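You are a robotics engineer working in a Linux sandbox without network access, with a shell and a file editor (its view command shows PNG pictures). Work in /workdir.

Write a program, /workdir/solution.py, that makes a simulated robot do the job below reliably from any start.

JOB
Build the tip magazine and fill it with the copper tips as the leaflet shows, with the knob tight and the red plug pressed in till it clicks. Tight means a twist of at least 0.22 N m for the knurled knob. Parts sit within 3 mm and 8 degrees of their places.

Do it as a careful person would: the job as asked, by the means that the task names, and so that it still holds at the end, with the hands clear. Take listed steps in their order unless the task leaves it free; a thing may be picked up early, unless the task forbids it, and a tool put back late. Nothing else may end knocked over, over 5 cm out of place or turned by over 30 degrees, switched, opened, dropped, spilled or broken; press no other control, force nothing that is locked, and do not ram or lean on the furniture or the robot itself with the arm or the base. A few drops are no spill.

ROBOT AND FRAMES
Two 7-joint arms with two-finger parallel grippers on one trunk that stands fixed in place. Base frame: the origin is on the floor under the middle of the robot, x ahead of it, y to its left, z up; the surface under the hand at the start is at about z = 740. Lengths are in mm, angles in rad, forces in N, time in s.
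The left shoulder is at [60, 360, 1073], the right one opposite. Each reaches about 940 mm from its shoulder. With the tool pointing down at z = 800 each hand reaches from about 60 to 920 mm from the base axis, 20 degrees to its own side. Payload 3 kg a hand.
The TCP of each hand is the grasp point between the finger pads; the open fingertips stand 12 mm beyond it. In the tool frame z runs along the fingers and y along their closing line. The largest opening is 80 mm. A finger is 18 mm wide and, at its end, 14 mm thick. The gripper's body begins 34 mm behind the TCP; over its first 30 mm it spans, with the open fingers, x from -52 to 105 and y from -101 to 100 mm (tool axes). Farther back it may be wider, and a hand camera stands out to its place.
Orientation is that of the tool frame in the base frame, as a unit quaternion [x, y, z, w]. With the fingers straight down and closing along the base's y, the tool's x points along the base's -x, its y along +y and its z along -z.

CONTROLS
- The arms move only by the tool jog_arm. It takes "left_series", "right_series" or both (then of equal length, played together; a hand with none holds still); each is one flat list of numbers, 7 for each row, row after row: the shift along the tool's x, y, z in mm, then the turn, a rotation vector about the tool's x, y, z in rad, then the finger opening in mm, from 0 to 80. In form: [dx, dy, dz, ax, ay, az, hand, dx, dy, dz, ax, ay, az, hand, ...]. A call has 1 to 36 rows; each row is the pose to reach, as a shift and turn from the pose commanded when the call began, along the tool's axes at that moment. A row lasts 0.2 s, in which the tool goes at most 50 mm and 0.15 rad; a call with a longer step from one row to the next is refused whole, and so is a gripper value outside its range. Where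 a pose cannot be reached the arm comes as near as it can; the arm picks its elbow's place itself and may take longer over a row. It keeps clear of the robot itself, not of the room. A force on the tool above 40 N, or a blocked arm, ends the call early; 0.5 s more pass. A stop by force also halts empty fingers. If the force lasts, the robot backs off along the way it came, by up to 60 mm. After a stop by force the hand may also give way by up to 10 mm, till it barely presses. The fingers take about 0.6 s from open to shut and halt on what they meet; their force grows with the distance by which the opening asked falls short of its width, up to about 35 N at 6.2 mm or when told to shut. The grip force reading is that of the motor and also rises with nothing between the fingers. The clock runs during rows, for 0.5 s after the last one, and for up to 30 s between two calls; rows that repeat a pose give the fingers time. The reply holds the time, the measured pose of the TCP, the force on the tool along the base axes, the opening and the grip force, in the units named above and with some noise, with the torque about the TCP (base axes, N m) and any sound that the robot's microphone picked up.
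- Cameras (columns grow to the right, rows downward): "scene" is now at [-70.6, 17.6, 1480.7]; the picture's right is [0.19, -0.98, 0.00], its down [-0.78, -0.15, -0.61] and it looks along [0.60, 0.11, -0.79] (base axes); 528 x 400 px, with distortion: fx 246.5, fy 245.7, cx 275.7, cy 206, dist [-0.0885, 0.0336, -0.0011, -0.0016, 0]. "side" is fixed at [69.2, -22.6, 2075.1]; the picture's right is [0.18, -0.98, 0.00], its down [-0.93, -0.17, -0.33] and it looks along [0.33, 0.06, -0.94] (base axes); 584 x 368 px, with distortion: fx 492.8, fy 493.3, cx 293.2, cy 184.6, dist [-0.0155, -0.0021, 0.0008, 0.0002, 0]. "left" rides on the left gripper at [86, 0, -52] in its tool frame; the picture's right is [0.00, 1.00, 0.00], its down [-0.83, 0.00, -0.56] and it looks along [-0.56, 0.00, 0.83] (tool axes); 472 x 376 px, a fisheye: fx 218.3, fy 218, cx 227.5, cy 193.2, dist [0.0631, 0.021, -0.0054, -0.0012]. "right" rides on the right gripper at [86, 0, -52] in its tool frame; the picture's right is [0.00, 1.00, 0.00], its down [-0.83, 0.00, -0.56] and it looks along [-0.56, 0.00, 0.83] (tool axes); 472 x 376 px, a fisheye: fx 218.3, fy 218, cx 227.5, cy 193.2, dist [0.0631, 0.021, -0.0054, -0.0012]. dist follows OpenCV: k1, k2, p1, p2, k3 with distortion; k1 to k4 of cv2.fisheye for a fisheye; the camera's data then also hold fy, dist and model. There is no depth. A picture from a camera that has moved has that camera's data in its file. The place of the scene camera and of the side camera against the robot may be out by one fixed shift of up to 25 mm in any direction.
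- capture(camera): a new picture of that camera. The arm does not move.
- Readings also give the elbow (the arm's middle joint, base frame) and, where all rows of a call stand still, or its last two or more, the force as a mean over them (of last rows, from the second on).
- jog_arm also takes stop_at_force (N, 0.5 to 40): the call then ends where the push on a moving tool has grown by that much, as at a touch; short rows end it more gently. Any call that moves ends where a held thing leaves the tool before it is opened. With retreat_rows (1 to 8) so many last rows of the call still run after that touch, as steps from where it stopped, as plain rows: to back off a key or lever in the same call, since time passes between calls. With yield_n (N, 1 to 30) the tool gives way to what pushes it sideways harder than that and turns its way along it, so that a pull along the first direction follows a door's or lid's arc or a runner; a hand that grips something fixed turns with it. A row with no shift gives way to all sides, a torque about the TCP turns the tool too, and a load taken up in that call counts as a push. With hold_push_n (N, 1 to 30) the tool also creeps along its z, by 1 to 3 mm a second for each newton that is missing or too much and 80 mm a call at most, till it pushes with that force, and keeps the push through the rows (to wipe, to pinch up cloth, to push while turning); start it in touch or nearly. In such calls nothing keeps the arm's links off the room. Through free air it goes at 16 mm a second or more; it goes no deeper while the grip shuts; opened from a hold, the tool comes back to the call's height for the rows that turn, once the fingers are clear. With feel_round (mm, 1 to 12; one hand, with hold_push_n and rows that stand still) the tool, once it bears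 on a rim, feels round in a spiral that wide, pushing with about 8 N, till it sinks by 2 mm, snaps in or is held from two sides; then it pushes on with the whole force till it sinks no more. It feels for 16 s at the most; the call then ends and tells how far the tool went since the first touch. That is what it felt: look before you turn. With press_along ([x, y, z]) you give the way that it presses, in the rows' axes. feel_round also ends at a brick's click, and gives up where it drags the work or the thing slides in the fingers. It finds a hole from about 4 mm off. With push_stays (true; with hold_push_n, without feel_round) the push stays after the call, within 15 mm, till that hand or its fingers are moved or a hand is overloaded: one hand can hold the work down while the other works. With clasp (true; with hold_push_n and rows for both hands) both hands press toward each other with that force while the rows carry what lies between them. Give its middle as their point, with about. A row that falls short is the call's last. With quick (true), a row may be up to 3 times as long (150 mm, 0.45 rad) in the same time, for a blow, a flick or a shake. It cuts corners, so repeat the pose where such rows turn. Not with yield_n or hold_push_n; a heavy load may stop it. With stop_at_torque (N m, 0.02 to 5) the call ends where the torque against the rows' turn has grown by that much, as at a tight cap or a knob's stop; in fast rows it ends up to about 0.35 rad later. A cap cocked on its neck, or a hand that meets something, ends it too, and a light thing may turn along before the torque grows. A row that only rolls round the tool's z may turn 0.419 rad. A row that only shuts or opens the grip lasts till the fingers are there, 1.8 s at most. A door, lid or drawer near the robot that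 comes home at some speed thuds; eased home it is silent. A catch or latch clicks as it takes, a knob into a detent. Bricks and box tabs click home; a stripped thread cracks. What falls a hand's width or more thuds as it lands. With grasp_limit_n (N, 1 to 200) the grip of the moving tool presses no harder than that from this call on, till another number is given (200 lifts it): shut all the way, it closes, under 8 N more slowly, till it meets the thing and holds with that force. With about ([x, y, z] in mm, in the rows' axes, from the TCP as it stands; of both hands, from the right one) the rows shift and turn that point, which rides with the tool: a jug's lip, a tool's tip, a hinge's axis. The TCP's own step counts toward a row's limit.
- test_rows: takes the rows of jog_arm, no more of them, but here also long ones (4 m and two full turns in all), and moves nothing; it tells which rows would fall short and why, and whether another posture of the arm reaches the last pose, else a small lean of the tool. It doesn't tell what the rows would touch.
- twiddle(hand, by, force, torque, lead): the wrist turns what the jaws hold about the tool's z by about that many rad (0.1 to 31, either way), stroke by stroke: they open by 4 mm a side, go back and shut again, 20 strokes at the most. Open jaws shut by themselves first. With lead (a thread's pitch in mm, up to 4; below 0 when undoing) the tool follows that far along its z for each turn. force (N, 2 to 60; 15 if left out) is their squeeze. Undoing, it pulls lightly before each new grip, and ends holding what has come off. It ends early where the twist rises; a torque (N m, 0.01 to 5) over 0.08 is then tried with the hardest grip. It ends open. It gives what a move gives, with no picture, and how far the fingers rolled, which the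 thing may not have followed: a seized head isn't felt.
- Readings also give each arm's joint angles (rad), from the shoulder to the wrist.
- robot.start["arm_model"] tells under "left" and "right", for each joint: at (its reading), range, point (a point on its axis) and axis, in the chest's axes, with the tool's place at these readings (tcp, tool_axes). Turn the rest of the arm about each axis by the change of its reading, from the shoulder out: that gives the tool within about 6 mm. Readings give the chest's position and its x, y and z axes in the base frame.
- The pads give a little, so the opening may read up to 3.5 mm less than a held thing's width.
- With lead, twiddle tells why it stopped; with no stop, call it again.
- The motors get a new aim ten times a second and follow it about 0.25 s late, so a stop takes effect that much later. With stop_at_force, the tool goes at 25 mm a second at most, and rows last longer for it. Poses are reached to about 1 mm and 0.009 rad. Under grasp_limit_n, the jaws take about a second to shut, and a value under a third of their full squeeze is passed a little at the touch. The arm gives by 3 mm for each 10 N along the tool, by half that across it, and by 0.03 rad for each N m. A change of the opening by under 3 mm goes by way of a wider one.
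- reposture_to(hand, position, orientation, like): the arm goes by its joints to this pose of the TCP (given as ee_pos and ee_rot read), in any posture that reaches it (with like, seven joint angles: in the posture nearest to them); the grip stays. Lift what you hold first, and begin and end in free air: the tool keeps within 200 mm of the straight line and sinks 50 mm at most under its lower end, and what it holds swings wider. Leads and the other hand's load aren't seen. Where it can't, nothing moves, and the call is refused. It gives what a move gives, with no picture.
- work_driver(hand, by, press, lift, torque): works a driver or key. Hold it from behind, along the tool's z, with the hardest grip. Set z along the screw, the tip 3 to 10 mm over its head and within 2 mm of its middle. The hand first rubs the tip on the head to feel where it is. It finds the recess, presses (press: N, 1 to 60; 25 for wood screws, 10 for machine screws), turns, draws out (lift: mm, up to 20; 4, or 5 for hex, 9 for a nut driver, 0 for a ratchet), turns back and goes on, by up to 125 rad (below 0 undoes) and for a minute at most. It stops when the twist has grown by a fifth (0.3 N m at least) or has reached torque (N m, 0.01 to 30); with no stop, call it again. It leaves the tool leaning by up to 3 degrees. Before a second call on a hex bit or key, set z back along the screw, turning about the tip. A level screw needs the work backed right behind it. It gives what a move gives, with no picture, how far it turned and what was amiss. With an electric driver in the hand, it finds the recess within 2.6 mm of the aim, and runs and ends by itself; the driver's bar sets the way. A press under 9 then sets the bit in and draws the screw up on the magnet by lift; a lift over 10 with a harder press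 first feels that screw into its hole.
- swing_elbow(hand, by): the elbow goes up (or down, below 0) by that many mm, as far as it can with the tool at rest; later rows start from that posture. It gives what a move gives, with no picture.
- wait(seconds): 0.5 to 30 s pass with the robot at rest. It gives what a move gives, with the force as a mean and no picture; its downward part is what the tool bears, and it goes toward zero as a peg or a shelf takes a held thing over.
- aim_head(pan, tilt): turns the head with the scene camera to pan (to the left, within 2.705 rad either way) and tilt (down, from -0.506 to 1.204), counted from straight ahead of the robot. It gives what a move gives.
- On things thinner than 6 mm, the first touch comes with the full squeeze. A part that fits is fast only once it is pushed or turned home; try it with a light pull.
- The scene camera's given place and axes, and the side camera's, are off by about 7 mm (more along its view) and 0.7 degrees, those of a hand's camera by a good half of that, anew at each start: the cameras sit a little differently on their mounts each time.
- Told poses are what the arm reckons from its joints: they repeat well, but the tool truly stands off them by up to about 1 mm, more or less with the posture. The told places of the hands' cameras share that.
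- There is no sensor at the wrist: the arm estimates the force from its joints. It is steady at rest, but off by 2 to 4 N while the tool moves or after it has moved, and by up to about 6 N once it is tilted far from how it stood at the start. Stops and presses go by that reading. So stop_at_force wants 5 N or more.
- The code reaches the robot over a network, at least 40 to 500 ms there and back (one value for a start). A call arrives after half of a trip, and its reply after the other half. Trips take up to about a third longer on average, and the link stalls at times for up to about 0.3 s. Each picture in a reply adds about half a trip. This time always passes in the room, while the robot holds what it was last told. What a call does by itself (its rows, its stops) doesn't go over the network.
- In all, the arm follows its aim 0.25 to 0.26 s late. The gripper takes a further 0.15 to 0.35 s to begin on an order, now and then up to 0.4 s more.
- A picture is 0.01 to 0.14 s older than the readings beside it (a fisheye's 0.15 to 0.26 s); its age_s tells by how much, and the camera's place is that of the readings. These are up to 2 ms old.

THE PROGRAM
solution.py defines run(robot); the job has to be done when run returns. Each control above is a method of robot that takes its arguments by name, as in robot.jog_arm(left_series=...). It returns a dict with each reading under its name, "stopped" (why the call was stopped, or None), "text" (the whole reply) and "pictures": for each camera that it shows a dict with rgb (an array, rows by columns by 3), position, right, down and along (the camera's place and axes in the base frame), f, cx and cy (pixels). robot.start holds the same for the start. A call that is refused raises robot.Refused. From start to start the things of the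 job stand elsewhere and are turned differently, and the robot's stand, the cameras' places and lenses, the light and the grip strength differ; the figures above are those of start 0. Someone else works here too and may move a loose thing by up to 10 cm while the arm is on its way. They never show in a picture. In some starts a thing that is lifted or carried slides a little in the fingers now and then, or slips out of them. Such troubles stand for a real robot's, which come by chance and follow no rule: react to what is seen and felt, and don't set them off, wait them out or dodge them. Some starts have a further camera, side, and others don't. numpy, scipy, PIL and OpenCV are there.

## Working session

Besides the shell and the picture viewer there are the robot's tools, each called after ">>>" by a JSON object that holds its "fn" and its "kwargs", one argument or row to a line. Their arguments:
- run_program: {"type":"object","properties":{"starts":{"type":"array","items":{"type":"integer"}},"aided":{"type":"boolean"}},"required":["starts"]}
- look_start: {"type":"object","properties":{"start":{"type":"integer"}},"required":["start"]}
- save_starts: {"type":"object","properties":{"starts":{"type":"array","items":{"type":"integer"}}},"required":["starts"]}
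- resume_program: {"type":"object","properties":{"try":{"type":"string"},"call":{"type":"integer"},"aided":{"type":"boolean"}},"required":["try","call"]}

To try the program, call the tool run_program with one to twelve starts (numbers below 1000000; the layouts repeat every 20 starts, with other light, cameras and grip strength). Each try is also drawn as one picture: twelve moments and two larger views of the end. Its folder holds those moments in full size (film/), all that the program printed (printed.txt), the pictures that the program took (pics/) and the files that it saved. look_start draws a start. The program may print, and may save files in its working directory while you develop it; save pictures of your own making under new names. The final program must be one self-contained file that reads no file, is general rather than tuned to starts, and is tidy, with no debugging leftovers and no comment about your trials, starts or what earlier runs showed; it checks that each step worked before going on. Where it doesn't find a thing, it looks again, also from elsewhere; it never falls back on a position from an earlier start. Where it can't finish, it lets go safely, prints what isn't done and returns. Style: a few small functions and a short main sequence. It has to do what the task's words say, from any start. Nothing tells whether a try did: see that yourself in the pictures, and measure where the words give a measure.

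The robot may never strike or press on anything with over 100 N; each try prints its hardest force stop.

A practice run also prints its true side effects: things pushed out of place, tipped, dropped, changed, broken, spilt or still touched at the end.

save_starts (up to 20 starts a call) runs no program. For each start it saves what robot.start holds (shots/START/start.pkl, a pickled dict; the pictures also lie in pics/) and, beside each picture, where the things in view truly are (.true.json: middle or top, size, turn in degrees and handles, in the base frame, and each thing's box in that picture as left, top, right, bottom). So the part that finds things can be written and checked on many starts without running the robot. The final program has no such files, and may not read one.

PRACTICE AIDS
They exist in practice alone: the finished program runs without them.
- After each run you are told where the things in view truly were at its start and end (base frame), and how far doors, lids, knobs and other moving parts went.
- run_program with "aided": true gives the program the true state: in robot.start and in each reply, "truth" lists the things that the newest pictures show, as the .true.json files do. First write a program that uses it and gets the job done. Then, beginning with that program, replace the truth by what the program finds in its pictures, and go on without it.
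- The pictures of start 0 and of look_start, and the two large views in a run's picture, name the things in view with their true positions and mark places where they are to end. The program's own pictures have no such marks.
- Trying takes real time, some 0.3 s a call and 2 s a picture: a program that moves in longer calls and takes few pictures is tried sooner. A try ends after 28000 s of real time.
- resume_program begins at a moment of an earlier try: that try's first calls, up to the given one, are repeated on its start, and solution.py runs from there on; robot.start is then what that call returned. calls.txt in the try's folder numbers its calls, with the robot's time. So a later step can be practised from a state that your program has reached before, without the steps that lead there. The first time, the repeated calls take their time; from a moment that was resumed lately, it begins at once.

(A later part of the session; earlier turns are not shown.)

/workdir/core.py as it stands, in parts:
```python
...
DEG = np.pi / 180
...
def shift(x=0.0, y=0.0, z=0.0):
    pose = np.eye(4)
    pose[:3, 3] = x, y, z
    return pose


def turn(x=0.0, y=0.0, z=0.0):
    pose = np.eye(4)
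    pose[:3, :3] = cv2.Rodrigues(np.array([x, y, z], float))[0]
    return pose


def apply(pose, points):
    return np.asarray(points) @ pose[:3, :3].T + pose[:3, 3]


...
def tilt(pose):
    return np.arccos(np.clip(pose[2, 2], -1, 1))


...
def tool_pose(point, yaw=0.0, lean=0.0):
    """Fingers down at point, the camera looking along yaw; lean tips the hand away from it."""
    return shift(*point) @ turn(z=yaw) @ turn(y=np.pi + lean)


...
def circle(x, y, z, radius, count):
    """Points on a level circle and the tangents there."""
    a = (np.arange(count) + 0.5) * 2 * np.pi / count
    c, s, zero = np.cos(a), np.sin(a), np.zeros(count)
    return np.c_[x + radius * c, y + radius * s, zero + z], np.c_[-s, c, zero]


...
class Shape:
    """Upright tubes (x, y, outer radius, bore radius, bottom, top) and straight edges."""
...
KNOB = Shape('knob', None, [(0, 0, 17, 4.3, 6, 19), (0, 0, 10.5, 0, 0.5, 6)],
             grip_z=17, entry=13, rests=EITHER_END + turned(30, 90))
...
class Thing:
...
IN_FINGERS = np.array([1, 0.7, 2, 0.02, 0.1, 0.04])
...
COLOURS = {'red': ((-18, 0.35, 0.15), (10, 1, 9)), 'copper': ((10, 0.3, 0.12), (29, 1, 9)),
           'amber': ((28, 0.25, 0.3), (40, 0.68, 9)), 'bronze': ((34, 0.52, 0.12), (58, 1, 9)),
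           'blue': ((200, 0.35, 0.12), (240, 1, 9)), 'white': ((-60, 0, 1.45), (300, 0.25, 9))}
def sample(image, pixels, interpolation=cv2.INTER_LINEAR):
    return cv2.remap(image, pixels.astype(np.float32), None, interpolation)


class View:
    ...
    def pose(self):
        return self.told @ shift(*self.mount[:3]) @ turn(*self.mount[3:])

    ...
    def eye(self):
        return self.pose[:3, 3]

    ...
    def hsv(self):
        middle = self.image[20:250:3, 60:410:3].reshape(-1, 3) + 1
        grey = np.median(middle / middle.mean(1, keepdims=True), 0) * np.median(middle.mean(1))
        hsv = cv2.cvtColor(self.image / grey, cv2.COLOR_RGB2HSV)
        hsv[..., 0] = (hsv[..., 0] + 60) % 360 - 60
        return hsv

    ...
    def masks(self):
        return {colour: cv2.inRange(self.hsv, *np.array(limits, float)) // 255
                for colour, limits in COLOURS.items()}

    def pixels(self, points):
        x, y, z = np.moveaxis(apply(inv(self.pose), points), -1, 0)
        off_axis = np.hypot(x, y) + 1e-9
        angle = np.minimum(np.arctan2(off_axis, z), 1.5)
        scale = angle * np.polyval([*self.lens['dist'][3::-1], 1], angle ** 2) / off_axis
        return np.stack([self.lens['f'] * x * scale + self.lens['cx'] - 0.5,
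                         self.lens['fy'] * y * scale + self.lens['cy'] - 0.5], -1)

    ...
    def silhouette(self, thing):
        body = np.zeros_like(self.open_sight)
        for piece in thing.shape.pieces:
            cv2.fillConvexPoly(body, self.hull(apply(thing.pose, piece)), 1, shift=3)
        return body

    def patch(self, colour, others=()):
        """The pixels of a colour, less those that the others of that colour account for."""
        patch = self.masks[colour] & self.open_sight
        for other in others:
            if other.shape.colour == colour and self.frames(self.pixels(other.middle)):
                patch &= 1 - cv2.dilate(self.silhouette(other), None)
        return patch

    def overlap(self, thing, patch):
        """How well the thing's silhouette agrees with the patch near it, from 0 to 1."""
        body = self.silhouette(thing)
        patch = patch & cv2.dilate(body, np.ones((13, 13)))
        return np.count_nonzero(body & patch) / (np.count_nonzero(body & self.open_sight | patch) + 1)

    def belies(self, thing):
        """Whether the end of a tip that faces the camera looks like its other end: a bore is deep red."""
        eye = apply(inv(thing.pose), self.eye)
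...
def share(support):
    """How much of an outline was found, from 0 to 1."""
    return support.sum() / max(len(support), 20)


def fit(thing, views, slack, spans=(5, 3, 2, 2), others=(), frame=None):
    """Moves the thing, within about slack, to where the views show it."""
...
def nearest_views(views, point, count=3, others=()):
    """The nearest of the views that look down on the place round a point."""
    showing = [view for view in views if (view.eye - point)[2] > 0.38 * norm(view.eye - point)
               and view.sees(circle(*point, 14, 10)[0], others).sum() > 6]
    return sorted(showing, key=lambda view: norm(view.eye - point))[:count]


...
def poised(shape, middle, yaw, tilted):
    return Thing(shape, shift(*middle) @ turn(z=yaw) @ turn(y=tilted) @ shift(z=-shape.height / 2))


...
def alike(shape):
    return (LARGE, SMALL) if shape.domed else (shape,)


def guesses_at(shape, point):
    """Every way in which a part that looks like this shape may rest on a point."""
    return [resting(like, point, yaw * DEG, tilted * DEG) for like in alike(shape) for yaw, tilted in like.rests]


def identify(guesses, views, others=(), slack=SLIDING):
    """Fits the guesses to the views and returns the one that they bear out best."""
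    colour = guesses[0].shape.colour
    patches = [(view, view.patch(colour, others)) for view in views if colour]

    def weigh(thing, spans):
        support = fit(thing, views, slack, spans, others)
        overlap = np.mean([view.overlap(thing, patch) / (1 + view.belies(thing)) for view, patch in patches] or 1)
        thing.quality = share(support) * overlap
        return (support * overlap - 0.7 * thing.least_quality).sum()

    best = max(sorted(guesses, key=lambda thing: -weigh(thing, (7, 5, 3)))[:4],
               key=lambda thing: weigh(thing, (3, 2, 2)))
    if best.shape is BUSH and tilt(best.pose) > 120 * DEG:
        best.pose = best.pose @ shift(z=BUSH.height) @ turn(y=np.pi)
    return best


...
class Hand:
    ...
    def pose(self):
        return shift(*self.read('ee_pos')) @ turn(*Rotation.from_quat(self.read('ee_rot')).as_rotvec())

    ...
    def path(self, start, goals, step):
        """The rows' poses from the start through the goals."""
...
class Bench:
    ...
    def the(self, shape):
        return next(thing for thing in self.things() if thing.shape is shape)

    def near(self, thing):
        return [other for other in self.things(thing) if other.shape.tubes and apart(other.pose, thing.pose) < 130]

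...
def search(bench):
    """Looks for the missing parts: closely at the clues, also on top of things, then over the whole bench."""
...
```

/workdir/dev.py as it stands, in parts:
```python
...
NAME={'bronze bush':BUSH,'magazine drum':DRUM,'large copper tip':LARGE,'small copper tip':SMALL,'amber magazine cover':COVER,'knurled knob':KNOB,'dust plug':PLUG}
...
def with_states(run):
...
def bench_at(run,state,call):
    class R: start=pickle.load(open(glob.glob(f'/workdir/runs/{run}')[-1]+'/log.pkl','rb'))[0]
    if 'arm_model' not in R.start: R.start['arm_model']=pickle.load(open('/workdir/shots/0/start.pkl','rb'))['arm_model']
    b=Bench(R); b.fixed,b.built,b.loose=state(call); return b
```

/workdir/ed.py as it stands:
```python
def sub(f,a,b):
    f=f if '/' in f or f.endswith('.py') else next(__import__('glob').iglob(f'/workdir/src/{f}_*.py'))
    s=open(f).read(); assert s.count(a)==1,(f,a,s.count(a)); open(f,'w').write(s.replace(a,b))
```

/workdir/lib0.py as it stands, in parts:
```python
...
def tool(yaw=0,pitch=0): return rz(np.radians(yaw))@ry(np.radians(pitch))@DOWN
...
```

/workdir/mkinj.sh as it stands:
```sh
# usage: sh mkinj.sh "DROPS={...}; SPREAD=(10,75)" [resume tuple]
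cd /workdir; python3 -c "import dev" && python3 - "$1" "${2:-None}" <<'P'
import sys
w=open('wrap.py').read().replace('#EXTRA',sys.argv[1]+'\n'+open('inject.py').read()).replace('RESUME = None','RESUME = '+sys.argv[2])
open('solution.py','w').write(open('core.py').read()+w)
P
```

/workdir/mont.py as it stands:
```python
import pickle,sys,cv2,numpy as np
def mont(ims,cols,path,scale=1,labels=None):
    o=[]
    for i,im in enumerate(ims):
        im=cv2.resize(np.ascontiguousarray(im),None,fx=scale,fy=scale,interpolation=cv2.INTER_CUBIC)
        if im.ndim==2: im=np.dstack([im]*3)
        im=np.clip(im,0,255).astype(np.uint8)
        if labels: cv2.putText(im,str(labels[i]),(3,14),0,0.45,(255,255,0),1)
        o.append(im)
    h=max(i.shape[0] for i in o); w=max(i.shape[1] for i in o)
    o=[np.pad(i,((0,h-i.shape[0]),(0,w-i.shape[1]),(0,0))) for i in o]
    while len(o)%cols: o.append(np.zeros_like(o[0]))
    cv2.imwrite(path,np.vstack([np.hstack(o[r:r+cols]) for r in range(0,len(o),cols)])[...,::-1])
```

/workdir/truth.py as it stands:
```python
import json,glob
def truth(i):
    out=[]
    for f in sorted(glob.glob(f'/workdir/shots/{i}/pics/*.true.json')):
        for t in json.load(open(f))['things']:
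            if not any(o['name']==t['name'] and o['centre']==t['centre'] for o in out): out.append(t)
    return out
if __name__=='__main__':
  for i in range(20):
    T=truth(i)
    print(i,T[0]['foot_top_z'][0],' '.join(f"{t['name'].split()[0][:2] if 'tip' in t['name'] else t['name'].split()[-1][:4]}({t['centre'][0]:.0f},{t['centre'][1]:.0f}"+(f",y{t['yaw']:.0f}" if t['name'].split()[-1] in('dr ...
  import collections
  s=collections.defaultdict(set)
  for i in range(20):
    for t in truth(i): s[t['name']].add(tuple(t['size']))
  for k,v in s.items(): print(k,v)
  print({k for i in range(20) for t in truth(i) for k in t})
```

>>> {"fn": "resume_program", "kwargs": {
  "try": "015_start117",
  "call": 208,
  "aided": true
}}

```text
start 117: the program ran to its end; ended at 744 s after 61 calls; force stops 0; side effects: none; picture: runs/021_start117/film.png
truly, at the start (base frame, mm): bronze bush middle [512.0, -38.0, 758.0], turned -121.0 degrees; magazine drum middle [549.0, 416.0, 756.0], turned 114.0 degrees; large copper tip middle [429.0, 16.0, 753.0], turned 175.0 degrees; small copper tip middle [688.0, 187.0, 752.0], turned -162.0 degrees; large copper tip middle [458.0, 74.0, 753.0], turned -166.0 degrees; small copper tip middle [538.0, 106.0, 752.0], turned -123.0 degrees; large copper tip middle [686.0, -142.0, 753.0], turned -137.0 degrees; small copper tip middle [693.0, -104.0, 752.0], turned -104.0 degrees; large copper tip middle [766.0, 70.0, 753.0], turned 139.0 degrees; small copper tip middle [717.0, -322.0, 752.0], turned 154.0 degrees; amber magazine cover middle [729.0, 361.0, 748.0], turned -85.0 degrees; knurled knob middle [756.0, -198.0, 749.0], turned 131.0 degrees; dust plug middle [526.0, -121.0, 750.0], turned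 45.0 degrees
truly, at the end (base frame, mm): bronze bush middle [628.0, 70.0, 772.0], turned -122.0 degrees; magazine drum middle [628.0, 69.0, 770.0], turned 90.0 degrees; large copper tip middle [629.0, 112.0, 772.0], turned -165.0 degrees; small copper tip middle [598.0, 100.0, 771.0], turned 134.0 degrees; large copper tip middle [586.0, 69.0, 772.0], turned -134.0 degrees; small copper tip middle [598.0, 39.0, 771.0], turned 179.0 degrees; large copper tip middle [628.0, 27.0, 772.0], turned -120.0 degrees; small copper tip middle [658.0, 99.0, 771.0], turned -11.0 degrees; large copper tip middle [671.0, 69.0, 772.0], turned 148.0 degrees; small copper tip middle [658.0, 39.0, 771.0], turned 180.0 degrees; amber magazine cover middle [641.0, 69.0, 798.0], turned -90.0 degrees; knurled knob middle [628.0, 70.0, 815.0], turned 100.0 degrees; dust plug middle [526.0, -121.0, 750.0], turned 45.0 degrees; leaflet middle [947.0, 28.0, 873.0], turned -104.0 degrees
as left 109.0
undone 166.0 [ 0.01  0.02  0.01 -0.01 -0.02 -0.01]
True None 103.0 [-0.05 -0.21  0.1  -0.26 -0.04 -0.09] 
more 102.0 [-0.15 -0.17  0.06 -0.14 -0.24  0.24] 
more 101.0 [-0.19 -0.1   0.01 -0.12 -0.23 -0.29] 
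more 100.0 [-0.02  0.09 -0.08  0.07 -0.02  0.18] 
more 99.0 [ 0.03 -0.24 -0.26  0.02 -0.15  0.17] 
open 100.0 [ 0.03  0.03  0.01 -0.01  0.01  0.02]
```

```bash
cd /workdir && sh mkinj.sh "DROPS={}; SPREAD=(10,70); MOVING={118:(6,12),13:(2,4,7,9),105:(0,3,8,11),107:(1,5,6,10),109:(2,7,11,12),102:(3,6,8,9)}" && python3 -m py_compile solution.py
```

```text
(no output)
```

>>> {"fn": "run_program", "kwargs": {
  "starts": [118,13,105,107,109,102],
  "aided": true
}}

```text
start 118: the program ran to its end; ended at 995 s after 344 calls; force stops 0; side effects: none; picture: runs/022_start118/film.png
truly, at the start (base frame, mm): bronze bush middle [559.0, 219.0, 758.0], turned -162.0 degrees; magazine drum middle [445.0, 237.0, 756.0], turned 1.0 degrees; large copper tip middle [524.0, -90.0, 750.0], turned -170.0 degrees; small copper tip middle [684.0, -107.0, 752.0], turned 87.0 degrees; large copper tip middle [572.0, -394.0, 753.0], turned 39.0 degrees; small copper tip middle [635.0, -212.0, 752.0], turned 25.0 degrees; large copper tip middle [471.0, -65.0, 753.0], turned -74.0 degrees; small copper tip middle [444.0, -184.0, 752.0], turned -128.0 degrees; large copper tip middle [689.0, -275.0, 753.0], turned -39.0 degrees; small copper tip middle [473.0, -313.0, 752.0], turned 127.0 degrees; amber magazine cover middle [688.0, 274.0, 748.0], turned 1.0 degrees; knurled knob middle [376.0, 55.0, 749.0], turned 95.0 degrees; dust plug middle [554.0, 148.0, 750.0], turned 8.0 degrees; leaflet middle [868.0, 68.0, 873.0], turned -92.0 degrees
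truly, at the end (base frame, mm): bronze bush middle [578.0, 20.0, 772.0], turned 171.0 degrees; magazine drum middle [578.0, 20.0, 770.0], turned 0.0 degrees; large copper tip middle [578.0, 64.0, 772.0], turned -75.0 degrees; small copper tip middle [547.0, 50.0, 771.0], turned 61.0 degrees; large copper tip middle [621.0, 20.0, 772.0], turned -94.0 degrees; small copper tip middle [609.0, -10.0, 771.0], turned 21.0 degrees; large copper tip middle [579.0, -22.0, 772.0], turned -46.0 degrees; small copper tip middle [548.0, -10.0, 771.0], turned -94.0 degrees; large copper tip middle [535.0, 20.0, 772.0], turned -39.0 degrees; small copper tip middle [609.0, 51.0, 771.0], turned -135.0 degrees; amber magazine cover middle [590.0, 20.0, 798.0], turned -90.0 degrees; knurled knob middle [578.0, 20.0, 815.0], turned 34.0 degrees; dust plug middle [534.0, 21.0, 799.0], turned 37.0 degrees
The magazine is built and filled, the knob is tight and the plug has clicked in.

start 13: the program ran to its end; ended at 934 s after 343 calls; force stops 0; side effects: none; picture: runs/022_start13/film.png
truly, at the start (base frame, mm): bronze bush middle [622.0, 333.0, 758.0], turned 163.0 degrees; magazine drum middle [405.0, 284.0, 756.0], turned 104.0 degrees; large copper tip middle [656.0, -77.0, 753.0], turned -177.0 degrees; small copper tip middle [709.0, 184.0, 752.0], turned 137.0 degrees; large copper tip middle [467.0, -114.0, 753.0], turned -43.0 degrees; small copper tip middle [434.0, 55.0, 752.0], turned 158.0 degrees; large copper tip middle [668.0, 17.0, 753.0], turned 54.0 degrees; small copper tip middle [700.0, -128.0, 752.0], turned 98.0 degrees; large copper tip middle [601.0, 47.0, 753.0], turned -145.0 degrees; small copper tip middle [549.0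, -224.0, 752.0], turned 103.0 degrees; amber magazine cover middle [633.0, 440.0, 748.0], turned 91.0 degrees; knurled knob middle [456.0, 173.0, 749.0], turned -176.0 degrees; dust plug middle [480.0, 56.0, 750.0], turned -167.0 degrees; leaflet middle [864.0, 54.0, 873.0], turned -89.0 degrees
truly, at the end (base frame, mm): bronze bush middle [578.0, 170.0, 772.0], turned 155.0 degrees; magazine drum middle [578.0, 170.0, 770.0], turned 89.0 degrees; large copper tip middle [577.0, 127.0, 772.0], turned -160.0 degrees; small copper tip middle [547.0, 200.0, 771.0], turned 41.0 degrees; large copper tip middle [621.0, 169.0, 772.0], turned -34.0 degrees; small copper tip middle [609.0, 200.0, 771.0], turned -170.0 degrees; large copper tip middle [578.0, 212.0, 772.0], turned 61.0 degrees; small copper tip middle [608.0, 139.0, 771.0], turned -28.0 degrees; large copper tip middle [535.0, 170.0, 772.0], turned -117.0 degrees; small copper tip middle [546.0, 140.0, 771.0], turned 180.0 degrees; amber magazine cover middle [590.0, 170.0, 798.0], turned -90.0 degrees; knurled knob middle [578.0, 170.0, 815.0], turned 117.0 degrees; dust plug middle [535.0, 170.0, 799.0], turned -127.0 degrees
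The magazine is built and filled, the knob is tight and the plug has clicked in.

start 105: the program ran to its end; ended at 2692 s after 592 calls; force stops 0; side effects: none; picture: runs/022_start105/film.png
truly, at the start (base frame, mm): bronze bush middle [419.0, 7.0, 758.0], turned 9.0 degrees; magazine drum middle [467.0, 202.0, 756.0], turned -60.0 degrees; large copper tip middle [375.0, -113.0, 753.0], turned 110.0 degrees; small copper tip middle [674.0, -259.0, 752.0], turned -162.0 degrees; large copper tip middle [441.0, -204.0, 753.0], turned 43.0 degrees; small copper tip middle [408.0, 51.0, 752.0], turned 80.0 degrees; large copper tip middle [669.0, -320.0, 753.0], turned 169.0 degrees; small copper tip middle [710.0, -200.0, 752.0], turned -150.0 degrees; large copper tip middle [459.0, -143.0, 753.0], turned -132.0 degrees; small copper tip middle [719.0, -74.0, 752.0], turned 111.0 degrees; amber magazine cover middle [661.0, 347.0, 748.0], turned -129.0 degrees; knurled knob middle [644.0, -119.0, 749.0], turned -169.0 degrees; dust plug middle [712.0, 2.0, 750.0], turned 145.0 degrees; leaflet middle [888.0, -54.0, 873.0], turned -83.0 degrees
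truly, at the end (base frame, mm): bronze bush middle [578.0, 20.0, 772.0], turned -46.0 degrees; magazine drum middle [578.0, 20.0, 770.0], turned -89.0 degrees; large copper tip middle [579.0, -22.0, 772.0], turned 113.0 degrees; small copper tip middle [547.0, 50.0, 771.0], turned -165.0 degrees; large copper tip middle [536.0, 19.0, 772.0], turned 28.0 degrees; small copper tip middle [609.0, 51.0, 771.0], turned 115.0 degrees; large copper tip middle [622.0, 21.0, 772.0], turned 169.0 degrees; small copper tip middle [549.0, -10.0, 771.0], turned 110.0 degrees; large copper tip middle [578.0, 63.0, 772.0], turned -121.0 degrees; small copper tip middle [609.0, -10.0, 771.0], turned 96.0 degrees; amber magazine cover middle [591.0, 20.0, 798.0], turned -91.0 degrees; knurled knob middle [578.0, 21.0, 815.0], turned -151.0 degrees; dust plug middle [712.0, 2.0, 750.0], turned 145.0 degrees
Stopped, since the knob could not be put in. Not fitted: knob, red plug

start 107: the program ran to its end; ended at 961 s after 336 calls; force stops 0; side effects: none; picture: runs/022_start107/film.png
truly, at the start (base frame, mm): bronze bush middle [451.0, 159.0, 758.0], turned 148.0 degrees; magazine drum middle [433.0, 393.0, 756.0], turned 96.0 degrees; large copper tip middle [695.0, 282.0, 753.0], turned 134.0 degrees; small copper tip middle [531.0, -201.0, 752.0], turned 176.0 degrees; large copper tip middle [696.0, -58.0, 753.0], turned 44.0 degrees; small copper tip middle [719.0, 155.0, 752.0], turned 4.0 degrees; large copper tip middle [669.0, -167.0, 753.0], turned 46.0 degrees; small copper tip middle [438.0, 66.0, 752.0], turned 67.0 degrees; large copper tip middle [425.0, -175.0, 753.0], turned 118.0 degrees; small copper tip middle [393.0,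 11.0, 752.0], turned -145.0 degrees; amber magazine cover middle [698.0, 438.0, 748.0], turned -3.0 degrees; knurled knob middle [350.0, 148.0, 749.0], turned 92.0 degrees; dust plug middle [647.0, 23.0, 750.0], turned -50.0 degrees; leaflet middle [876.0, 100.0, 873.0], turned -98.0 degrees
truly, at the end (base frame, mm): bronze bush middle [578.0, 170.0, 772.0], turned 149.0 degrees; magazine drum middle [579.0, 170.0, 770.0], turned 88.0 degrees; large copper tip middle [580.0, 212.0, 772.0], turned 113.0 degrees; small copper tip middle [550.0, 202.0, 771.0], turned 160.0 degrees; large copper tip middle [622.0, 168.0, 772.0], turned -166.0 degrees; small copper tip middle [611.0, 199.0, 771.0], turned 4.0 degrees; large copper tip middle [536.0, 171.0, 772.0], turned 112.0 degrees; small copper tip middle [608.0, 138.0, 771.0], turned 119.0 degrees; large copper tip middle [578.0, 127.0, 772.0], turned 138.0 degrees; small copper tip middle [547.0, 140.0, 771.0], turned -122.0 degrees; amber magazine cover middle [591.0, 170.0, 798.0], turned -90.0 degrees; knurled knob middle [578.0, 170.0, 815.0], turned 62.0 degrees; dust plug middle [535.0, 170.0, 799.0], turned -20.0 degrees
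The magazine is built and filled, the knob is tight and the plug has clicked in.

start 109: the program ran to its end; ended at 570 s after 200 calls; force stops 0; side effects: none; picture: runs/022_start109/film.png
truly, at the start (base frame, mm): bronze bush middle [342.0, 109.0, 758.0], turned 13.0 degrees; magazine drum middle [546.0, 254.0, 756.0], turned 160.0 degrees; large copper tip middle [707.0, 112.0, 753.0], turned -82.0 degrees; small copper tip middle [596.0, 146.0, 752.0], turned 31.0 degrees; large copper tip middle [632.0, -122.0, 753.0], turned 35.0 degrees; small copper tip middle [644.0, -211.0, 752.0], turned 114.0 degrees; large copper tip middle [440.0, 46.0, 753.0], turned -46.0 degrees; small copper tip middle [391.0, -14.0, 752.0], turned -114.0 degrees; large copper tip middle [662.0, -268.0, 753.0], turned -88.0 degrees; small copper tip middle [502.0, -335.0, 752.0], turned -1.0 degrees; amber magazine cover middle [807.0, 254.0, 748.0], turned 70.0 degrees; knurled knob middle [708.0, -121.0, 749.0], turned 29.0 degrees; dust plug middle [461.0, -99.0, 750.0], turned -160.0 degrees; leaflet middle [857.0, -76.0, 873.0], turned -89.0 degrees
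truly, at the end (base frame, mm): bronze bush middle [578.0, 20.0, 772.0], turned 26.0 degrees; magazine drum middle [579.0, 20.0, 770.0], turned 180.0 degrees; large copper tip middle [579.0, 63.0, 772.0], turned -96.0 degrees; small copper tip middle [596.0, 146.0, 752.0], turned 31.0 degrees; large copper tip middle [535.0, 21.0, 772.0], turned 100.0 degrees; small copper tip middle [644.0, -211.0, 752.0], turned 114.0 degrees; large copper tip middle [558.0, 6.0, 778.0], turned 27.0 degrees; small copper tip middle [391.0, -14.0, 752.0], turned -114.0 degrees; large copper tip middle [579.0, -22.0, 772.0], turned -48.0 degrees; small copper tip middle [502.0, -335.0, 752.0], turned -1.0 degrees; amber magazine cover middle [807.0, 254.0, 748.0], turned 70.0 degrees; knurled knob middle [708.0, -121.0, 749.0], turned 29.0 degrees; dust plug middle [461.0, -99.0, 750.0], turned -160.0 degrees
Stopped, since the large tip could not be put in. Not fitted: large tip, small tip, small tip, small tip, small tip, cover, knob, red plug

start 102: the program ran to its end; ended at 1086 s after 385 calls; force stops 0; side effects: none; picture: runs/022_start102/film.png
truly, at the start (base frame, mm): bronze bush middle [643.0, 146.0, 758.0], turned -105.0 degrees; magazine drum middle [536.0, 206.0, 756.0], turned 108.0 degrees; large copper tip middle [689.0, -199.0, 753.0], turned -105.0 degrees; small copper tip middle [453.0, -44.0, 752.0], turned 0.0 degrees; large copper tip middle [432.0, -173.0, 753.0], turned -41.0 degrees; small copper tip middle [387.0, -256.0, 752.0], turned -22.0 degrees; large copper tip middle [502.0, -259.0, 753.0], turned 54.0 degrees; small copper tip middle [739.0, -149.0, 752.0], turned -92.0 degrees; large copper tip middle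 [760.0, -299.0, 753.0], turned -5.0 degrees; small copper tip middle [461.0, -87.0, 752.0], turned 66.0 degrees; amber magazine cover middle [740.0, 278.0, 748.0], turned -52.0 degrees; knurled knob middle [783.0, 71.0, 749.0], turned 157.0 degrees; dust plug middle [506.0, -66.0, 750.0], turned -171.0 degrees
truly, at the end (base frame, mm): bronze bush middle [628.0, 20.0, 772.0], turned -116.0 degrees; magazine drum middle [628.0, 20.0, 770.0], turned 91.0 degrees; large copper tip middle [629.0, -22.0, 772.0], turned -94.0 degrees; small copper tip middle [597.0, 50.0, 771.0], turned -90.0 degrees; large copper tip middle [585.0, 19.0, 772.0], turned -61.0 degrees; small copper tip middle [522.0, -66.0, 748.0], turned 90.0 degrees; large copper tip middle [671.0, 21.0, 772.0], turned 105.0 degrees; small copper tip middle [658.0, 51.0, 771.0], turned -30.0 degrees; large copper tip middle [627.0, 63.0, 772.0], turned 25.0 degrees; small copper tip middle [599.0, -11.0, 771.0], turned 121.0 degrees; amber magazine cover middle [740.0, 278.0, 748.0], turned -52.0 degrees; knurled knob middle [783.0, 71.0, 749.0], turned 157.0 degrees; dust plug middle [468.0, -62.0, 752.0], turned -10.0 degrees
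Stopped, since the small tip could not be put in. Not fitted: small tip, cover, knob, red plug
```

```bash
cd /workdir; for r in 105 109 102; do python3 ev.py 022_start$r | grep -v -E "^min| real " | cut -c1-125 | awk '{k=$2" "$3" "$4" "$5" "$6; if($2=="TROUBLE"||$2=="stock"||$2=="twiddle"||$2=="STOP"){c[k]++; if(c[k]>2) next} print}' | head -44; done
```

```text
== 022_start105
40 DROP bronze bush [  0.27  -0.33 130.9 ]
48 found bronze bush q0.47 [543.7  18.4 772.2] t0
48 found small tip q0.59 [407.1  51.1 752.4] t5 b-10
96 DROP large tip [-41.11   0.69  61.42]
105 found large tip q0.52 [535.1  19.9 772.5] t1
182 DROP small tip [  85.89 -109.51  100.92]
190 found small tip q0.67 [ 676.2 -105.1  748.5] t89 b114
190 found knob q0.69 [538.2  21.1 759.9] t47 b-49
203 plan shift right small tip q0.67 [ 676.2 -105.1  748.5] t89 b114 
207 TROUBLE the fingers met something beside the small tip
213 found small tip q0.61 [ 676.2 -105.6  748.6] t93 b114
213 plan shift right small tip q0.61 [ 676.2 -105.6  748.6] t93 b114 
218 TROUBLE the fingers met something beside the small tip
224 found small tip q0.63 [ 676.1 -106.   749.6] t94 b111
224 plan shift right small tip q0.63 [ 676.1 -106.   749.6] t94 b111 
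232 held 0.66 [-1.28  0.07  2.37] [ -0.39 -13.81   0.85]
235 plan flip right small tip q0.00 [ 674.4 -160.4  747.7] t90 b-84 
273 TROUBLE no knob can be taken
279 found knob q0.89 [ 640.6 -119.1  749.7] t1
289 DROP knob [  9.2  -21.01 100.21]
297 found knob q0.56 [ 604.7 -155.7  749.5] t180 b85
297 plan flip right knob q0.56 [ 604.7 -155.7  749.5] t180 b85 
299 TROUBLE the knob is not where it was
305 found knob q0.63 [ 605.  -153.8  748.6] t12 b-143
307 TROUBLE the knob is not where it was
313 found knob q0.54 [ 603.8 -155.1  749.5] t0
321 held 0.67 [ 0.61 -0.28  3.96] [-0.05  2.37 -0.07]
324 STOP ut on nothing
340 TROUBLE the knob does not sit fast
347 stock  ['knob']
356 stock  ['knob']
367 found knob q0.54 [578.8  22.7 818.1] t143 b-124
367 plan flip right knob q0.54 [578.8  22.7 818.1] t143 b-124 
396 TROUBLE the knob does not sit fast
413 found knob q0.60 [577.5  18.5 811.8] t44 b109
413 plan flip left knob q0.60 [577.5  18.5 811.8] t44 b109 
444 TROUBLE no knob can be taken
477 found knob q0.66 [620.8  53.3 768.9] t38 b145
== 022_start109
67 DROP large tip [-42.65   1.23 100.8 ]
75 found large tip q0.52 [556.8   7.4 779.2] t73 b-48
75 plan shift left large tip q0.52 [556.8   7.4 779.2] t73 b-48 
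98 TROUBLE the large tip is not between the fingers
104 found large tip q0.69 [ 684.1 -179.2  754.5] t1
142 TROUBLE no large tip can be taken
148 found small tip q0.74 [ 501.4 -339.9  749.8] t9 b-89
148 found small tip q0.71 [595.4 144.4 756. ] t167 b53
148 found small tip q0.67 [391.1 -13.8 752.6] t0
148 found small tip q0.64 [ 643.2 -212.   752.6] t0
148 found small tip q0.59 [ 497.9 -313.4  766.4] t30 b-85
150 TROUBLE the small tip is not where it was
156 found small tip q0.67 [ 502.  -334.7  753.3] t1
156 stock  ['small tip', 'large tip']
160 stock  ['small tip', 'large tip']
169 found small tip q0.39 [557.5   8.1 784.8] t72 b-52
178 plan flip left small tip q0.71 [595.4 144.4 756. ] t167 b53 
181 TROUBLE no large tip can be taken
187 found large tip q0.51 [557.1   7.5 779.7] t76 b-49
193 found large tip q0.53 [557.1   7.5 779.6] t75 b-47
199 found large tip q0.54 [557.    7.6 779.5] t75 b-49
== 022_start102
84 DROP large tip [ -34.14 -136.12   85.31]
92 found large tip q0.69 [ 610.5 -206.3  766.7] t91 b51
92 plan flip left large tip q0.69 [ 610.5 -206.3  766.7] t91 b51 
113 STOP row 13 (left hand): the held thing left the tool
119 found large tip q0.64 [427.3  87.8 755.1] t26 b-167
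126 STOP row 8 (left hand): the held thing left the tool
132 found large tip q0.74 [434.2  54.3 749.8] t91 b-71
159 plan shift left large tip q0.74 [434.2  54.3 749.8] t91 b-71 
171 plan flip right large tip q0.00 [430.3 109.2 749.7] t90 b-70 
209 DROP small tip [-54.84 -61.32 101.31]
217 stock  ['small tip', 'large tip']
223 stock  ['small tip', 'large tip']
269 found small tip q0.36 [525.6 -60.9 759.1] t140 b-144
269 plan shift right small tip q0.36 [525.6 -60.9 759.1] t140 b-144 
277 TROUBLE the small tip is not between the fingers
283 found small tip q0.65 [521.8 -65.4 747.7] t90 b-180
283 found small tip q0.55 [453.3 -43.6 752.6] t0
283 found red plug q0.55 [467.5 -60.8 752.4] t121 b-15
303 DROP small tip [ 30.36 -29.92  81.31]
317 found small tip q0.40 [659.9  -7.3 780. ] t158 b60
317 plan flip right small tip q0.40 [659.9  -7.3 780. ] t158 b60 
319 TROUBLE the small tip is not where it was
325 found small tip q0.40 [658.   -8.7 771.6] t3 b-1
338 plan flip left small tip q0.65 [521.8 -65.4 747.7] t90 b-180 
343 plan flip right small tip q0.65 [524.6 -65.7 747.7] t90 b-179 
346 plan flip left small tip q0.65 [522.5 -65.3 747.7] t90 b-178 
351 plan flip right small tip q0.65 [524.2 -65.8 747.7] t90 b-179 
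354 plan flip left small tip q0.65 [523.3 -65.4 747.7] t90 b-179 
357 plan flip right small tip q0.65 [524.9 -65.8 747.7] t90 b-180 
360 plan flip left small tip q0.65 [523.1 -65.5 747.7] t90 b-179 
363 plan flip right small tip q0.65 [524.6 -65.7 747.7] t90 b-179 
366 plan flip left small tip q0.65 [522.8 -65.5 747.7] t90 b-180 
369 plan flip right small tip q0.65 [524.4 -65.7 747.7] t90 b-179 
372 plan flip left small tip q0.65 [523.2 -65.5 747.7] t90 b179 
375 plan flip right small tip q0.65 [524.8 -65.7 747.7] t90 b-179 
378 plan flip left small tip q0.65 [523.1 -65.6 747.7] t90 b-180 
381 plan flip right small tip q0.65 [524.4 -66.  747.7] t90 b-179 
```

```bash
cd /workdir && rm -f v/a.png; cat > t5.py <<'E'
from dev import *
V,log,state,notes=with_states('022_start105')
ims=[];lab=[]
def crop(v,p,r=30):
    u,w=v.pixels(np.array(p,float)); s=int(r*218/norm(v.eye-p)*1.15); im=np.pad(v.lens['rgb'],((150,150),(150,150),(0,0)))[int(w)+150-s:int(w)+150+s,int(u)+150-s:int(u)+150+s]
    return (255*(cv2.resize(im,(200,200),interpolation=cv2.INTER_CUBIC)/255)**.7)
for c in (186,188,190,279,293,295,297,299,307,313,315,318,321,334):
    if c in V:
        k=[t for t in V[c].truth if 'knob' in t['name']]
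        if k: print(c,k[0]['centre'],k[0]['tilt']); ims.append(crop(V[c],k[0]['centre'])); lab.append(c)
V,log,state,notes=with_states('022_start109')
for c in (71,73,75,77,183,185,187):
    if c in V: ims.append(crop(V[c],(557,7,779),45)); lab.append(c)
mont(ims,7,'v/a.png',labels=lab)
E
python3 t5.py; awk '$1>=75 && $1<=82' runs/022_start109/notes.txt | cut -c1-120;  awk '$1>=297 && $1<=340' runs/022_start105/notes.txt | grep -E "hover|low|set|twi"| cut -c1-170
```

```text
186 [643.0, -119.0, 749.0] 0
188 [643.0, -119.0, 749.0] 0
190 [643.0, -119.0, 749.0] 0
279 [642.0, -119.0, 749.0] 0
293 [603.0, -155.0, 749.0] 180
295 [603.0, -155.0, 749.0] 180
297 [603.0, -155.0, 749.0] 180
299 [603.0, -155.0, 749.0] 180
307 [603.0, -155.0, 749.0] 180
313 [603.0, -155.0, 749.0] 180
315 [603.0, -155.0, 749.0] 180
318 [603.0, -155.0, 749.0] 180
321 [577.0, 20.0, 843.0] 180
75 found large tip q0.52 [556.8   7.4 779.2] t73 b-48
75 stock (0, 8, 18, 34, 54, 72) []
75 plan shift_move left large tip q0.52 [556.8   7.4 779.2] t73 b-48 -> [376.19  98.9  747.01]
77 hover small tip q0.43 [552.5   6.1 775.9] t90 b-66
77 plan shift_move left small tip q0.52 [552.5   6.1 775.9] t90 b-66 -> [376.24  99.3  747.73]
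77 plan seat_move right large tip q0.62 [ 660.8 -268.4  753.7] t0 -> [577.86 -21.63 759.33]
82 hover large tip q0.67 [ 661.9 -268.1  753.7] t0
82 plan seat_move right large tip q0.62 [ 661.9 -268.1  753.7] t0 -> [577.86 -21.63 759.33]
299 hover knob q0.44 [ 602.  -153.8  749.5] t180 b-39
307 hover knob q0.47 [ 607.4 -153.2  747.2] t180 b-169
315 hover knob q0.60 [ 602.9 -154.7  749.5] t0
318 low 0.42 [-0.02  0.03  0.19]
324 twiddle [ 1.36 -0.57  6.32] ['t: 917.3', 'fingers rolled: 2.618', 'strokes: 2', 'stopped: the grip shut on nothing']
326 twiddle [0.2  2.23 3.44] ['t: 963.5', 'fingers rolled: 12.008', 'strokes: 5']
328 twiddle [0.16 2.03 1.24] ['t: 1013.2', 'fingers rolled: 12.008', 'strokes: 5']
330 twiddle [0.28 2.59 1.45] ['t: 1062.0', 'fingers rolled: 12.008', 'strokes: 5']
332 twiddle [0.76 1.71 2.63] ['t: 1111.1', 'fingers rolled: 12.008', 'strokes: 5']
334 twiddle [0.05 1.83 1.14] ['t: 1160.6', 'fingers rolled: 12.008', 'strokes: 5']
336 twiddle [0.49 2.29 2.85] ['t: 1210.0', 'fingers rolled: 12.008', 'strokes: 5']
338 twiddle [0.56 1.94 2.03] ['t: 1259.1', 'fingers rolled: 12.008', 'strokes: 5']
```

View /workdir/v/a.png

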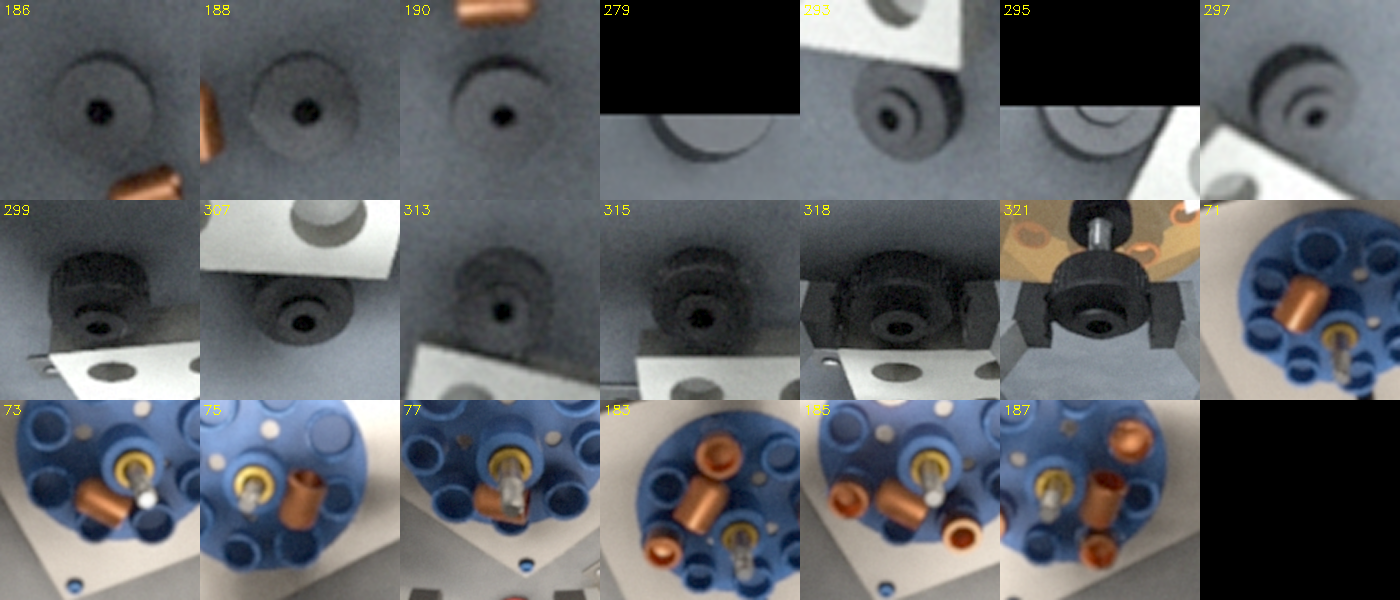

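```bash
cd /workdir && python3 - <<'E'
from ed import sub
sub('a','''            if bore and eye[2] > top:
                curves.append(circle(x, y, top, bore, count))
''','''            if bore and (eye[2] > top or eye[2] < bottom and not self.domed):
                curves.append(circle(x, y, np.clip(eye[2], bottom, top), bore, count))
''')
sub('a','(0, 0, 10.5, 0, 0.5, 6)]','(0, 0, 10.5, 4.3, 0.5, 6)]')
E
cat > t6.py <<'E'
from dev import *
runs=[os.path.basename(d) for a in sys.argv[1:] for d in sorted(glob.glob(f'runs/{a}*'))]
flip=lambda p:p@shift(z=19)@turn(y=np.pi)
for run in runs:
    V,log,state,N=with_states(run); vs=list(V.values())[:14]; b=bench_at(run,state,34)
    if not any(t.shape is KNOB for t in b.loose): continue
    k=b.the(KNOB); near=nearest_views(vs,k.middle); H=np.vstack([v.hsv[cv2.erode(v.silhouette(k),None)&v.open_sight>0] for v in near])
    v=vs[4]; pv=sample(v.hsv,v.pixels(apply(b.fixed[0].pose,[(-40,50,0),(40,50,0),(40,-50,0)]))[None])[0][:,2].mean()
    a,c=[identify([Thing(KNOB,p)],near).quality for p in(k.pose,flip(k.pose))]
    o=f'{run[:3]}_{run[9:]:4} S{np.percentile(H[:,1],90):.2f} V{np.percentile(H[:,2],50):.2f},{np.percentile(H[:,2],90):.2f} plate{pv:.1f} far {a:.2f}/{c:.2f}'
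    cur=None
    for w in N:
        if len(w)>2 and w[1]=='hover':
            cur=w[2]
            if cur=='knob' and int(w[0])<350:
                v=V[int(w[0])]; t=[t for t in v.truth or [] if 'knob' in t['name']]; bb=bench_at(run,state,int(w[0])-1); kk=bb.the(KNOB)
                if t and t[0]['tilt'] not in(0,180): continue
                p=poised(KNOB,t[0]['centre'],0,t[0]['tilt']*DEG).pose if t else kk.pose
                o+=' hov%s %.2f/%.2f'%('U'*bool(tilt(p)>2),*[identify([Thing(KNOB,q)],[v],bb.near(kk)).quality for q in(p,flip(p))])
        if len(w)>2 and w[1]=='held' and cur=='knob' and int(w[0])<350:
            v=V[int(w[0])]; p=v.tool@inv(tool_pose((0,0,17))); R=[]
            for q in(p,flip(p)): R.append(max(share(fit(Thing(KNOB,shift(z=-z)@q),[v],IN_FINGERS,(9,6,4,3,2),frame=v.tool)) for z in(0,5)))
            o+=' held %.2f/%.2f'%tuple(R)
    print(o)
E
python3 t6.py 012 015 022
```

```text
012_12   S0.08 V0.42,0.58 plate1.0 far 0.76/0.37 hov 0.64/0.30 held 0.67/0.35
012_2    S0.06 V0.70,0.91 plate1.0 far 0.68/0.36 hov 0.73/0.34 held 0.67/0.39
012_5    S0.05 V0.65,0.86 plate1.0 far 0.75/0.38 hov 0.79/0.35 held 0.59/0.38
012_6    S0.07 V0.63,0.85 plate1.0 far 0.68/0.33 hov 0.70/0.28 held 0.57/0.33
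012_7    S0.08 V0.35,0.49 plate1.2 far 0.90/0.48 hov 0.63/0.29 held 0.70/0.36
012_9    S0.08 V0.57,0.62 plate1.0 far 0.68/0.39 hov 0.76/0.33 held 0.62/0.32
015_101  S0.09 V0.47,0.63 plate1.3 far 0.82/0.42 hov 0.68/0.29 held 0.57/0.34
015_104  S0.06 V0.36,0.91 plate1.0 far 0.73/0.48 hov 0.76/0.33 held 0.57/0.36
015_108  S0.09 V0.41,0.56 plate1.1 far 0.65/0.44 hov 0.76/0.27 held 0.75/0.37
015_110  S0.07 V0.42,0.59 plate1.0 far 0.76/0.46 hov 0.76/0.34 held 0.66/0.33
015_111  S0.07 V0.52,0.85 plate1.2 far 0.68/0.39 hov 0.64/0.33 held 0.61/0.34
015_116  S0.05 V0.43,0.60 plate1.2 far 0.78/0.47 hov 0.71/0.30 held 0.65/0.38
015_117  S0.09 V0.46,0.66 plate1.2 far 0.75/0.48 hov 0.71/0.35 held 0.52/0.35
015_119  S0.07 V0.74,1.26 plate1.0 far 0.73/0.39 hov 0.68/0.32 held 0.75/0.31
022_102  S0.07 V0.71,0.91 plate1.0 far 0.69/0.36
022_105  S0.08 V0.65,0.98 plate1.1 far 0.68/0.35 hov 0.77/0.38 hovU 0.52/0.47 hovU 0.50/0.45 hovU 0.54/0.58 held 0.67/0.60
022_107  S0.08 V0.39,0.49 plate1.2 far 0.81/0.50 hov 0.74/0.31 held 0.62/0.35
022_109  S0.08 V0.58,0.65 plate1.0 far 0.71/0.41
022_118  S0.06 V0.42,0.52 plate1.0 far 0.87/0.43 hov 0.69/0.35 held 0.58/0.32
022_13   S0.07 V0.60,0.99 plate1.2 far 0.61/0.34 hov 0.64/0.28 held 0.66/0.36
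```

```bash
cd /workdir && cat > t5.py <<'E'
from dev import *
V,log,state,notes=with_states('022_start105')
rack=state(297)[0][2]
for r,z in product((8,8.5,9,9.5,10.5),(5,6,7)):
    sh=Shape('k',None,[(0,0,17,4.3,z,19),(0,0,r,4.3,0.3,z)]); R=[]
    for cs in((293,297),(299,),(307,),(315,)):
        R.append(identify([poised(sh,(603,-155,749.5),0,np.pi)],[V[c] for c in cs],[rack]).quality)
    v=V[321]; R.append(share(fit(poised(sh,(577,20,843),0,np.pi),[v],IN_FINGERS,(9,6,4,3,2),frame=v.tool)))
    print(r,z,np.array(R),round(np.mean(R),2))
E
python3 t5.py
```

```text
8 5 [0.63 0.55 0.53 0.54 0.61] 0.57
8 6 [0.67 0.59 0.55 0.59 0.69] 0.62
8 7 [0.66 0.55 0.49 0.58 0.63] 0.58
8.5 5 [0.65 0.57 0.59 0.56 0.66] 0.61
8.5 6 [0.68 0.59 0.56 0.61 0.67] 0.62
8.5 7 [0.67 0.53 0.5  0.58 0.59] 0.57
9 5 [0.65 0.59 0.59 0.6  0.7 ] 0.63
9 6 [0.68 0.6  0.56 0.63 0.64] 0.62
9 7 [0.66 0.56 0.5  0.6  0.57] 0.58
9.5 5 [0.63 0.61 0.52 0.61 0.66] 0.61
9.5 6 [0.65 0.61 0.52 0.61 0.63] 0.6
9.5 7 [0.64 0.59 0.48 0.6  0.59] 0.58
10.5 5 [0.58 0.53 0.45 0.53 0.6 ] 0.54
10.5 6 [0.6  0.56 0.49 0.55 0.54] 0.55
10.5 7 [0.59 0.56 0.47 0.54 0.51] 0.53
```

```bash
cd /workdir && python3 - <<'E'
from ed import sub
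sub('a','[(0, 0, 17, 4.3, 6, 19), (0, 0, 10.5, 4.3, 0.5, 6)]','[(0, 0, 17, 4.3, 5.8, 19), (0, 0, 8.9, 4.3, 0.3, 5.8)]')
sub('b','''        return {colour: cv2.inRange(self.hsv, *np.array(limits, float)) // 255
                for colour, limits in COLOURS.items()}
''','''        """The pixels of each colour, and under None those of no colour."""
        masks = {colour: cv2.inRange(self.hsv, *np.array(limits, float)) // 255 for colour, limits in COLOURS.items()}
        return {**masks, None: 1 - np.max(list(masks.values()), 0)}
''')
sub('b','''            if other.shape.colour == colour and self''','''            if colour and other.shape.colour == colour and self''')
sub('b','''        body = self.silhouette(thing)
        patch = patch & cv2.dilate(body, np.ones((13, 13)))
        return np.count_nonzero(body & patch) / (np.count_nonzero(body & self.open_sight | patch) + 1)
''','''        body = self.silhouette(thing)
        common = np.count_nonzero(body & patch)
        if not thing.shape.colour:
            return min(1, 1.4 * common / (np.count_nonzero(body & self.open_sight) + 1))
        return common / (np.count_nonzero(body & self.open_sight | patch & cv2.dilate(body, np.ones((13, 13)))) + 1)
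''')
sub('c','''    colour = guesses[0].shape.colour
    patches = [(view, view.patch(colour, others)) for view in views if colour]
''','''    patches = [(view, view.patch(guesses[0].shape.colour, others)) for view in views]
''')
sub('c',' for view, patch in patches] or 1)',' for view, patch in patches])')
E
cat > t7.py <<'E'
from dev import *
runs=[os.path.basename(d) for a in sys.argv[1:] for d in sorted(glob.glob(f'runs/{a}*'))]
sh=lambda t:f'{t.shape.name[:5]} t{tilt(t.pose)/DEG:.0f} q{t.quality:.2f}'
for run in runs:
    V,log,state,N=with_states(run); last=None; seen=set()
    for w in N:
        if len(w)>2 and w[1]=='plan': last=np.array(re.search(r'\[([-\d. ]+)\]',' '.join(w)).group(1).split(),float),int(w[0])
        if len(w)>2 and w[1]=='hover':
            v=V[int(w[0])]; b=bench_at(run,state,last[1]); p=min(b.loose,key=lambda t:norm(t.middle-last[0])); near=b.near(p)
            k=identify([Thing(p.shape,p.pose)],[v],near); f=identify(guesses_at(p.shape,p.foot),[v],near)
            T=[t for t in v.truth or [] if t['name'] in NAME and norm(t['centre']-p.middle)<20 and NAME[t['name']] in alike(p.shape)]
            differ=k.shape is not f.shape or k.pose[:3,2]@f.pose[:3,2]<.8
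            key=(p.shape.name,*(p.middle/15).round(),round(tilt(p.pose)))
            if (differ and f.quality>.75*k.quality or k.quality<1.15*k.least_quality) and key not in seen and max(k.quality,f.quality)>.12:
                seen.add(key); print(run[:3],run[9:],w[0],'known',sh(k),'| fresh',sh(f),'| true',[(t['name'][:5],t['tilt']) for t in T])
E
(python3 t7.py 013 016 014_start1 > v/o1.txt &) ; python3 t7.py 022 014_start3; sleep 20; cat v/o1.txt
```

```text
022 102 121 known large t26 q0.55 | fresh large t90 q0.57 | true [('large', 26)]
022 102 274 known small t140 q0.22 | fresh small t90 q0.65 | true [('small', 90)]
022 102 319 known small t158 q0.08 | fresh small t90 q0.22 | true [('small', 0)]
022 102 327 known small t3 q0.32 | fresh small t0 q0.35 | true [('small', 0)]
022 105 299 known knob t180 q0.60 | fresh knob t180 q0.60 | true [('knurl', 180)]
022 105 307 known knob t12 q0.47 | fresh knob t180 q0.58 | true [('knurl', 180)]
022 105 372 known knob t143 q0.48 | fresh knob t0 q0.68 | true [('knurl', 180)]
022 105 415 known knob t44 q0.47 | fresh knob t90 q0.44 | true [('knurl', 180)]
022 109 77 known large t73 q0.32 | fresh small t90 q0.43 | true [('large', 73)]
022 109 181 known small t167 q0.47 | fresh small t0 q0.57 | true [('small', 0)]
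022 118 148 known small t0 q0.27 | fresh large t0 q0.68 | true [('large', 0)]
022 13 218 known small t4 q0.34 | fresh small t0 q0.36 | true [('small', 0)]
016 101 140 known small t0 q0.23 | fresh large t0 q0.69 | true [('large', 0)]
016 104 101 known large t0 q0.18 | fresh small t0 q0.72 | true [('small', 0)]
016 104 107 known small t0 q0.24 | fresh large t0 q0.66 | true [('large', 0)]
014 12 275 known red p t0 q0.17 | fresh red p t117 q0.33 | true [('dust ', 0)]
014 12 279 known red p t117 q0.12 | fresh red p t0 q0.75 | true [('dust ', 0)]
014 13 228 known large t89 q0.57 | fresh large t90 q0.45 | true [('large', 90)]
014 15 251 known small t137 q0.59 | fresh small t180 q0.57 | true [('small', 136)]
014 15 278 known small t166 q0.16 | fresh small t90 q0.27 | true [('small', 147)]
014 15 390 known knob t143 q0.21 | fresh knob t90 q0.29 | true []
014 15 400 known knob t36 q0.09 | fresh knob t90 q0.14 | true []
```

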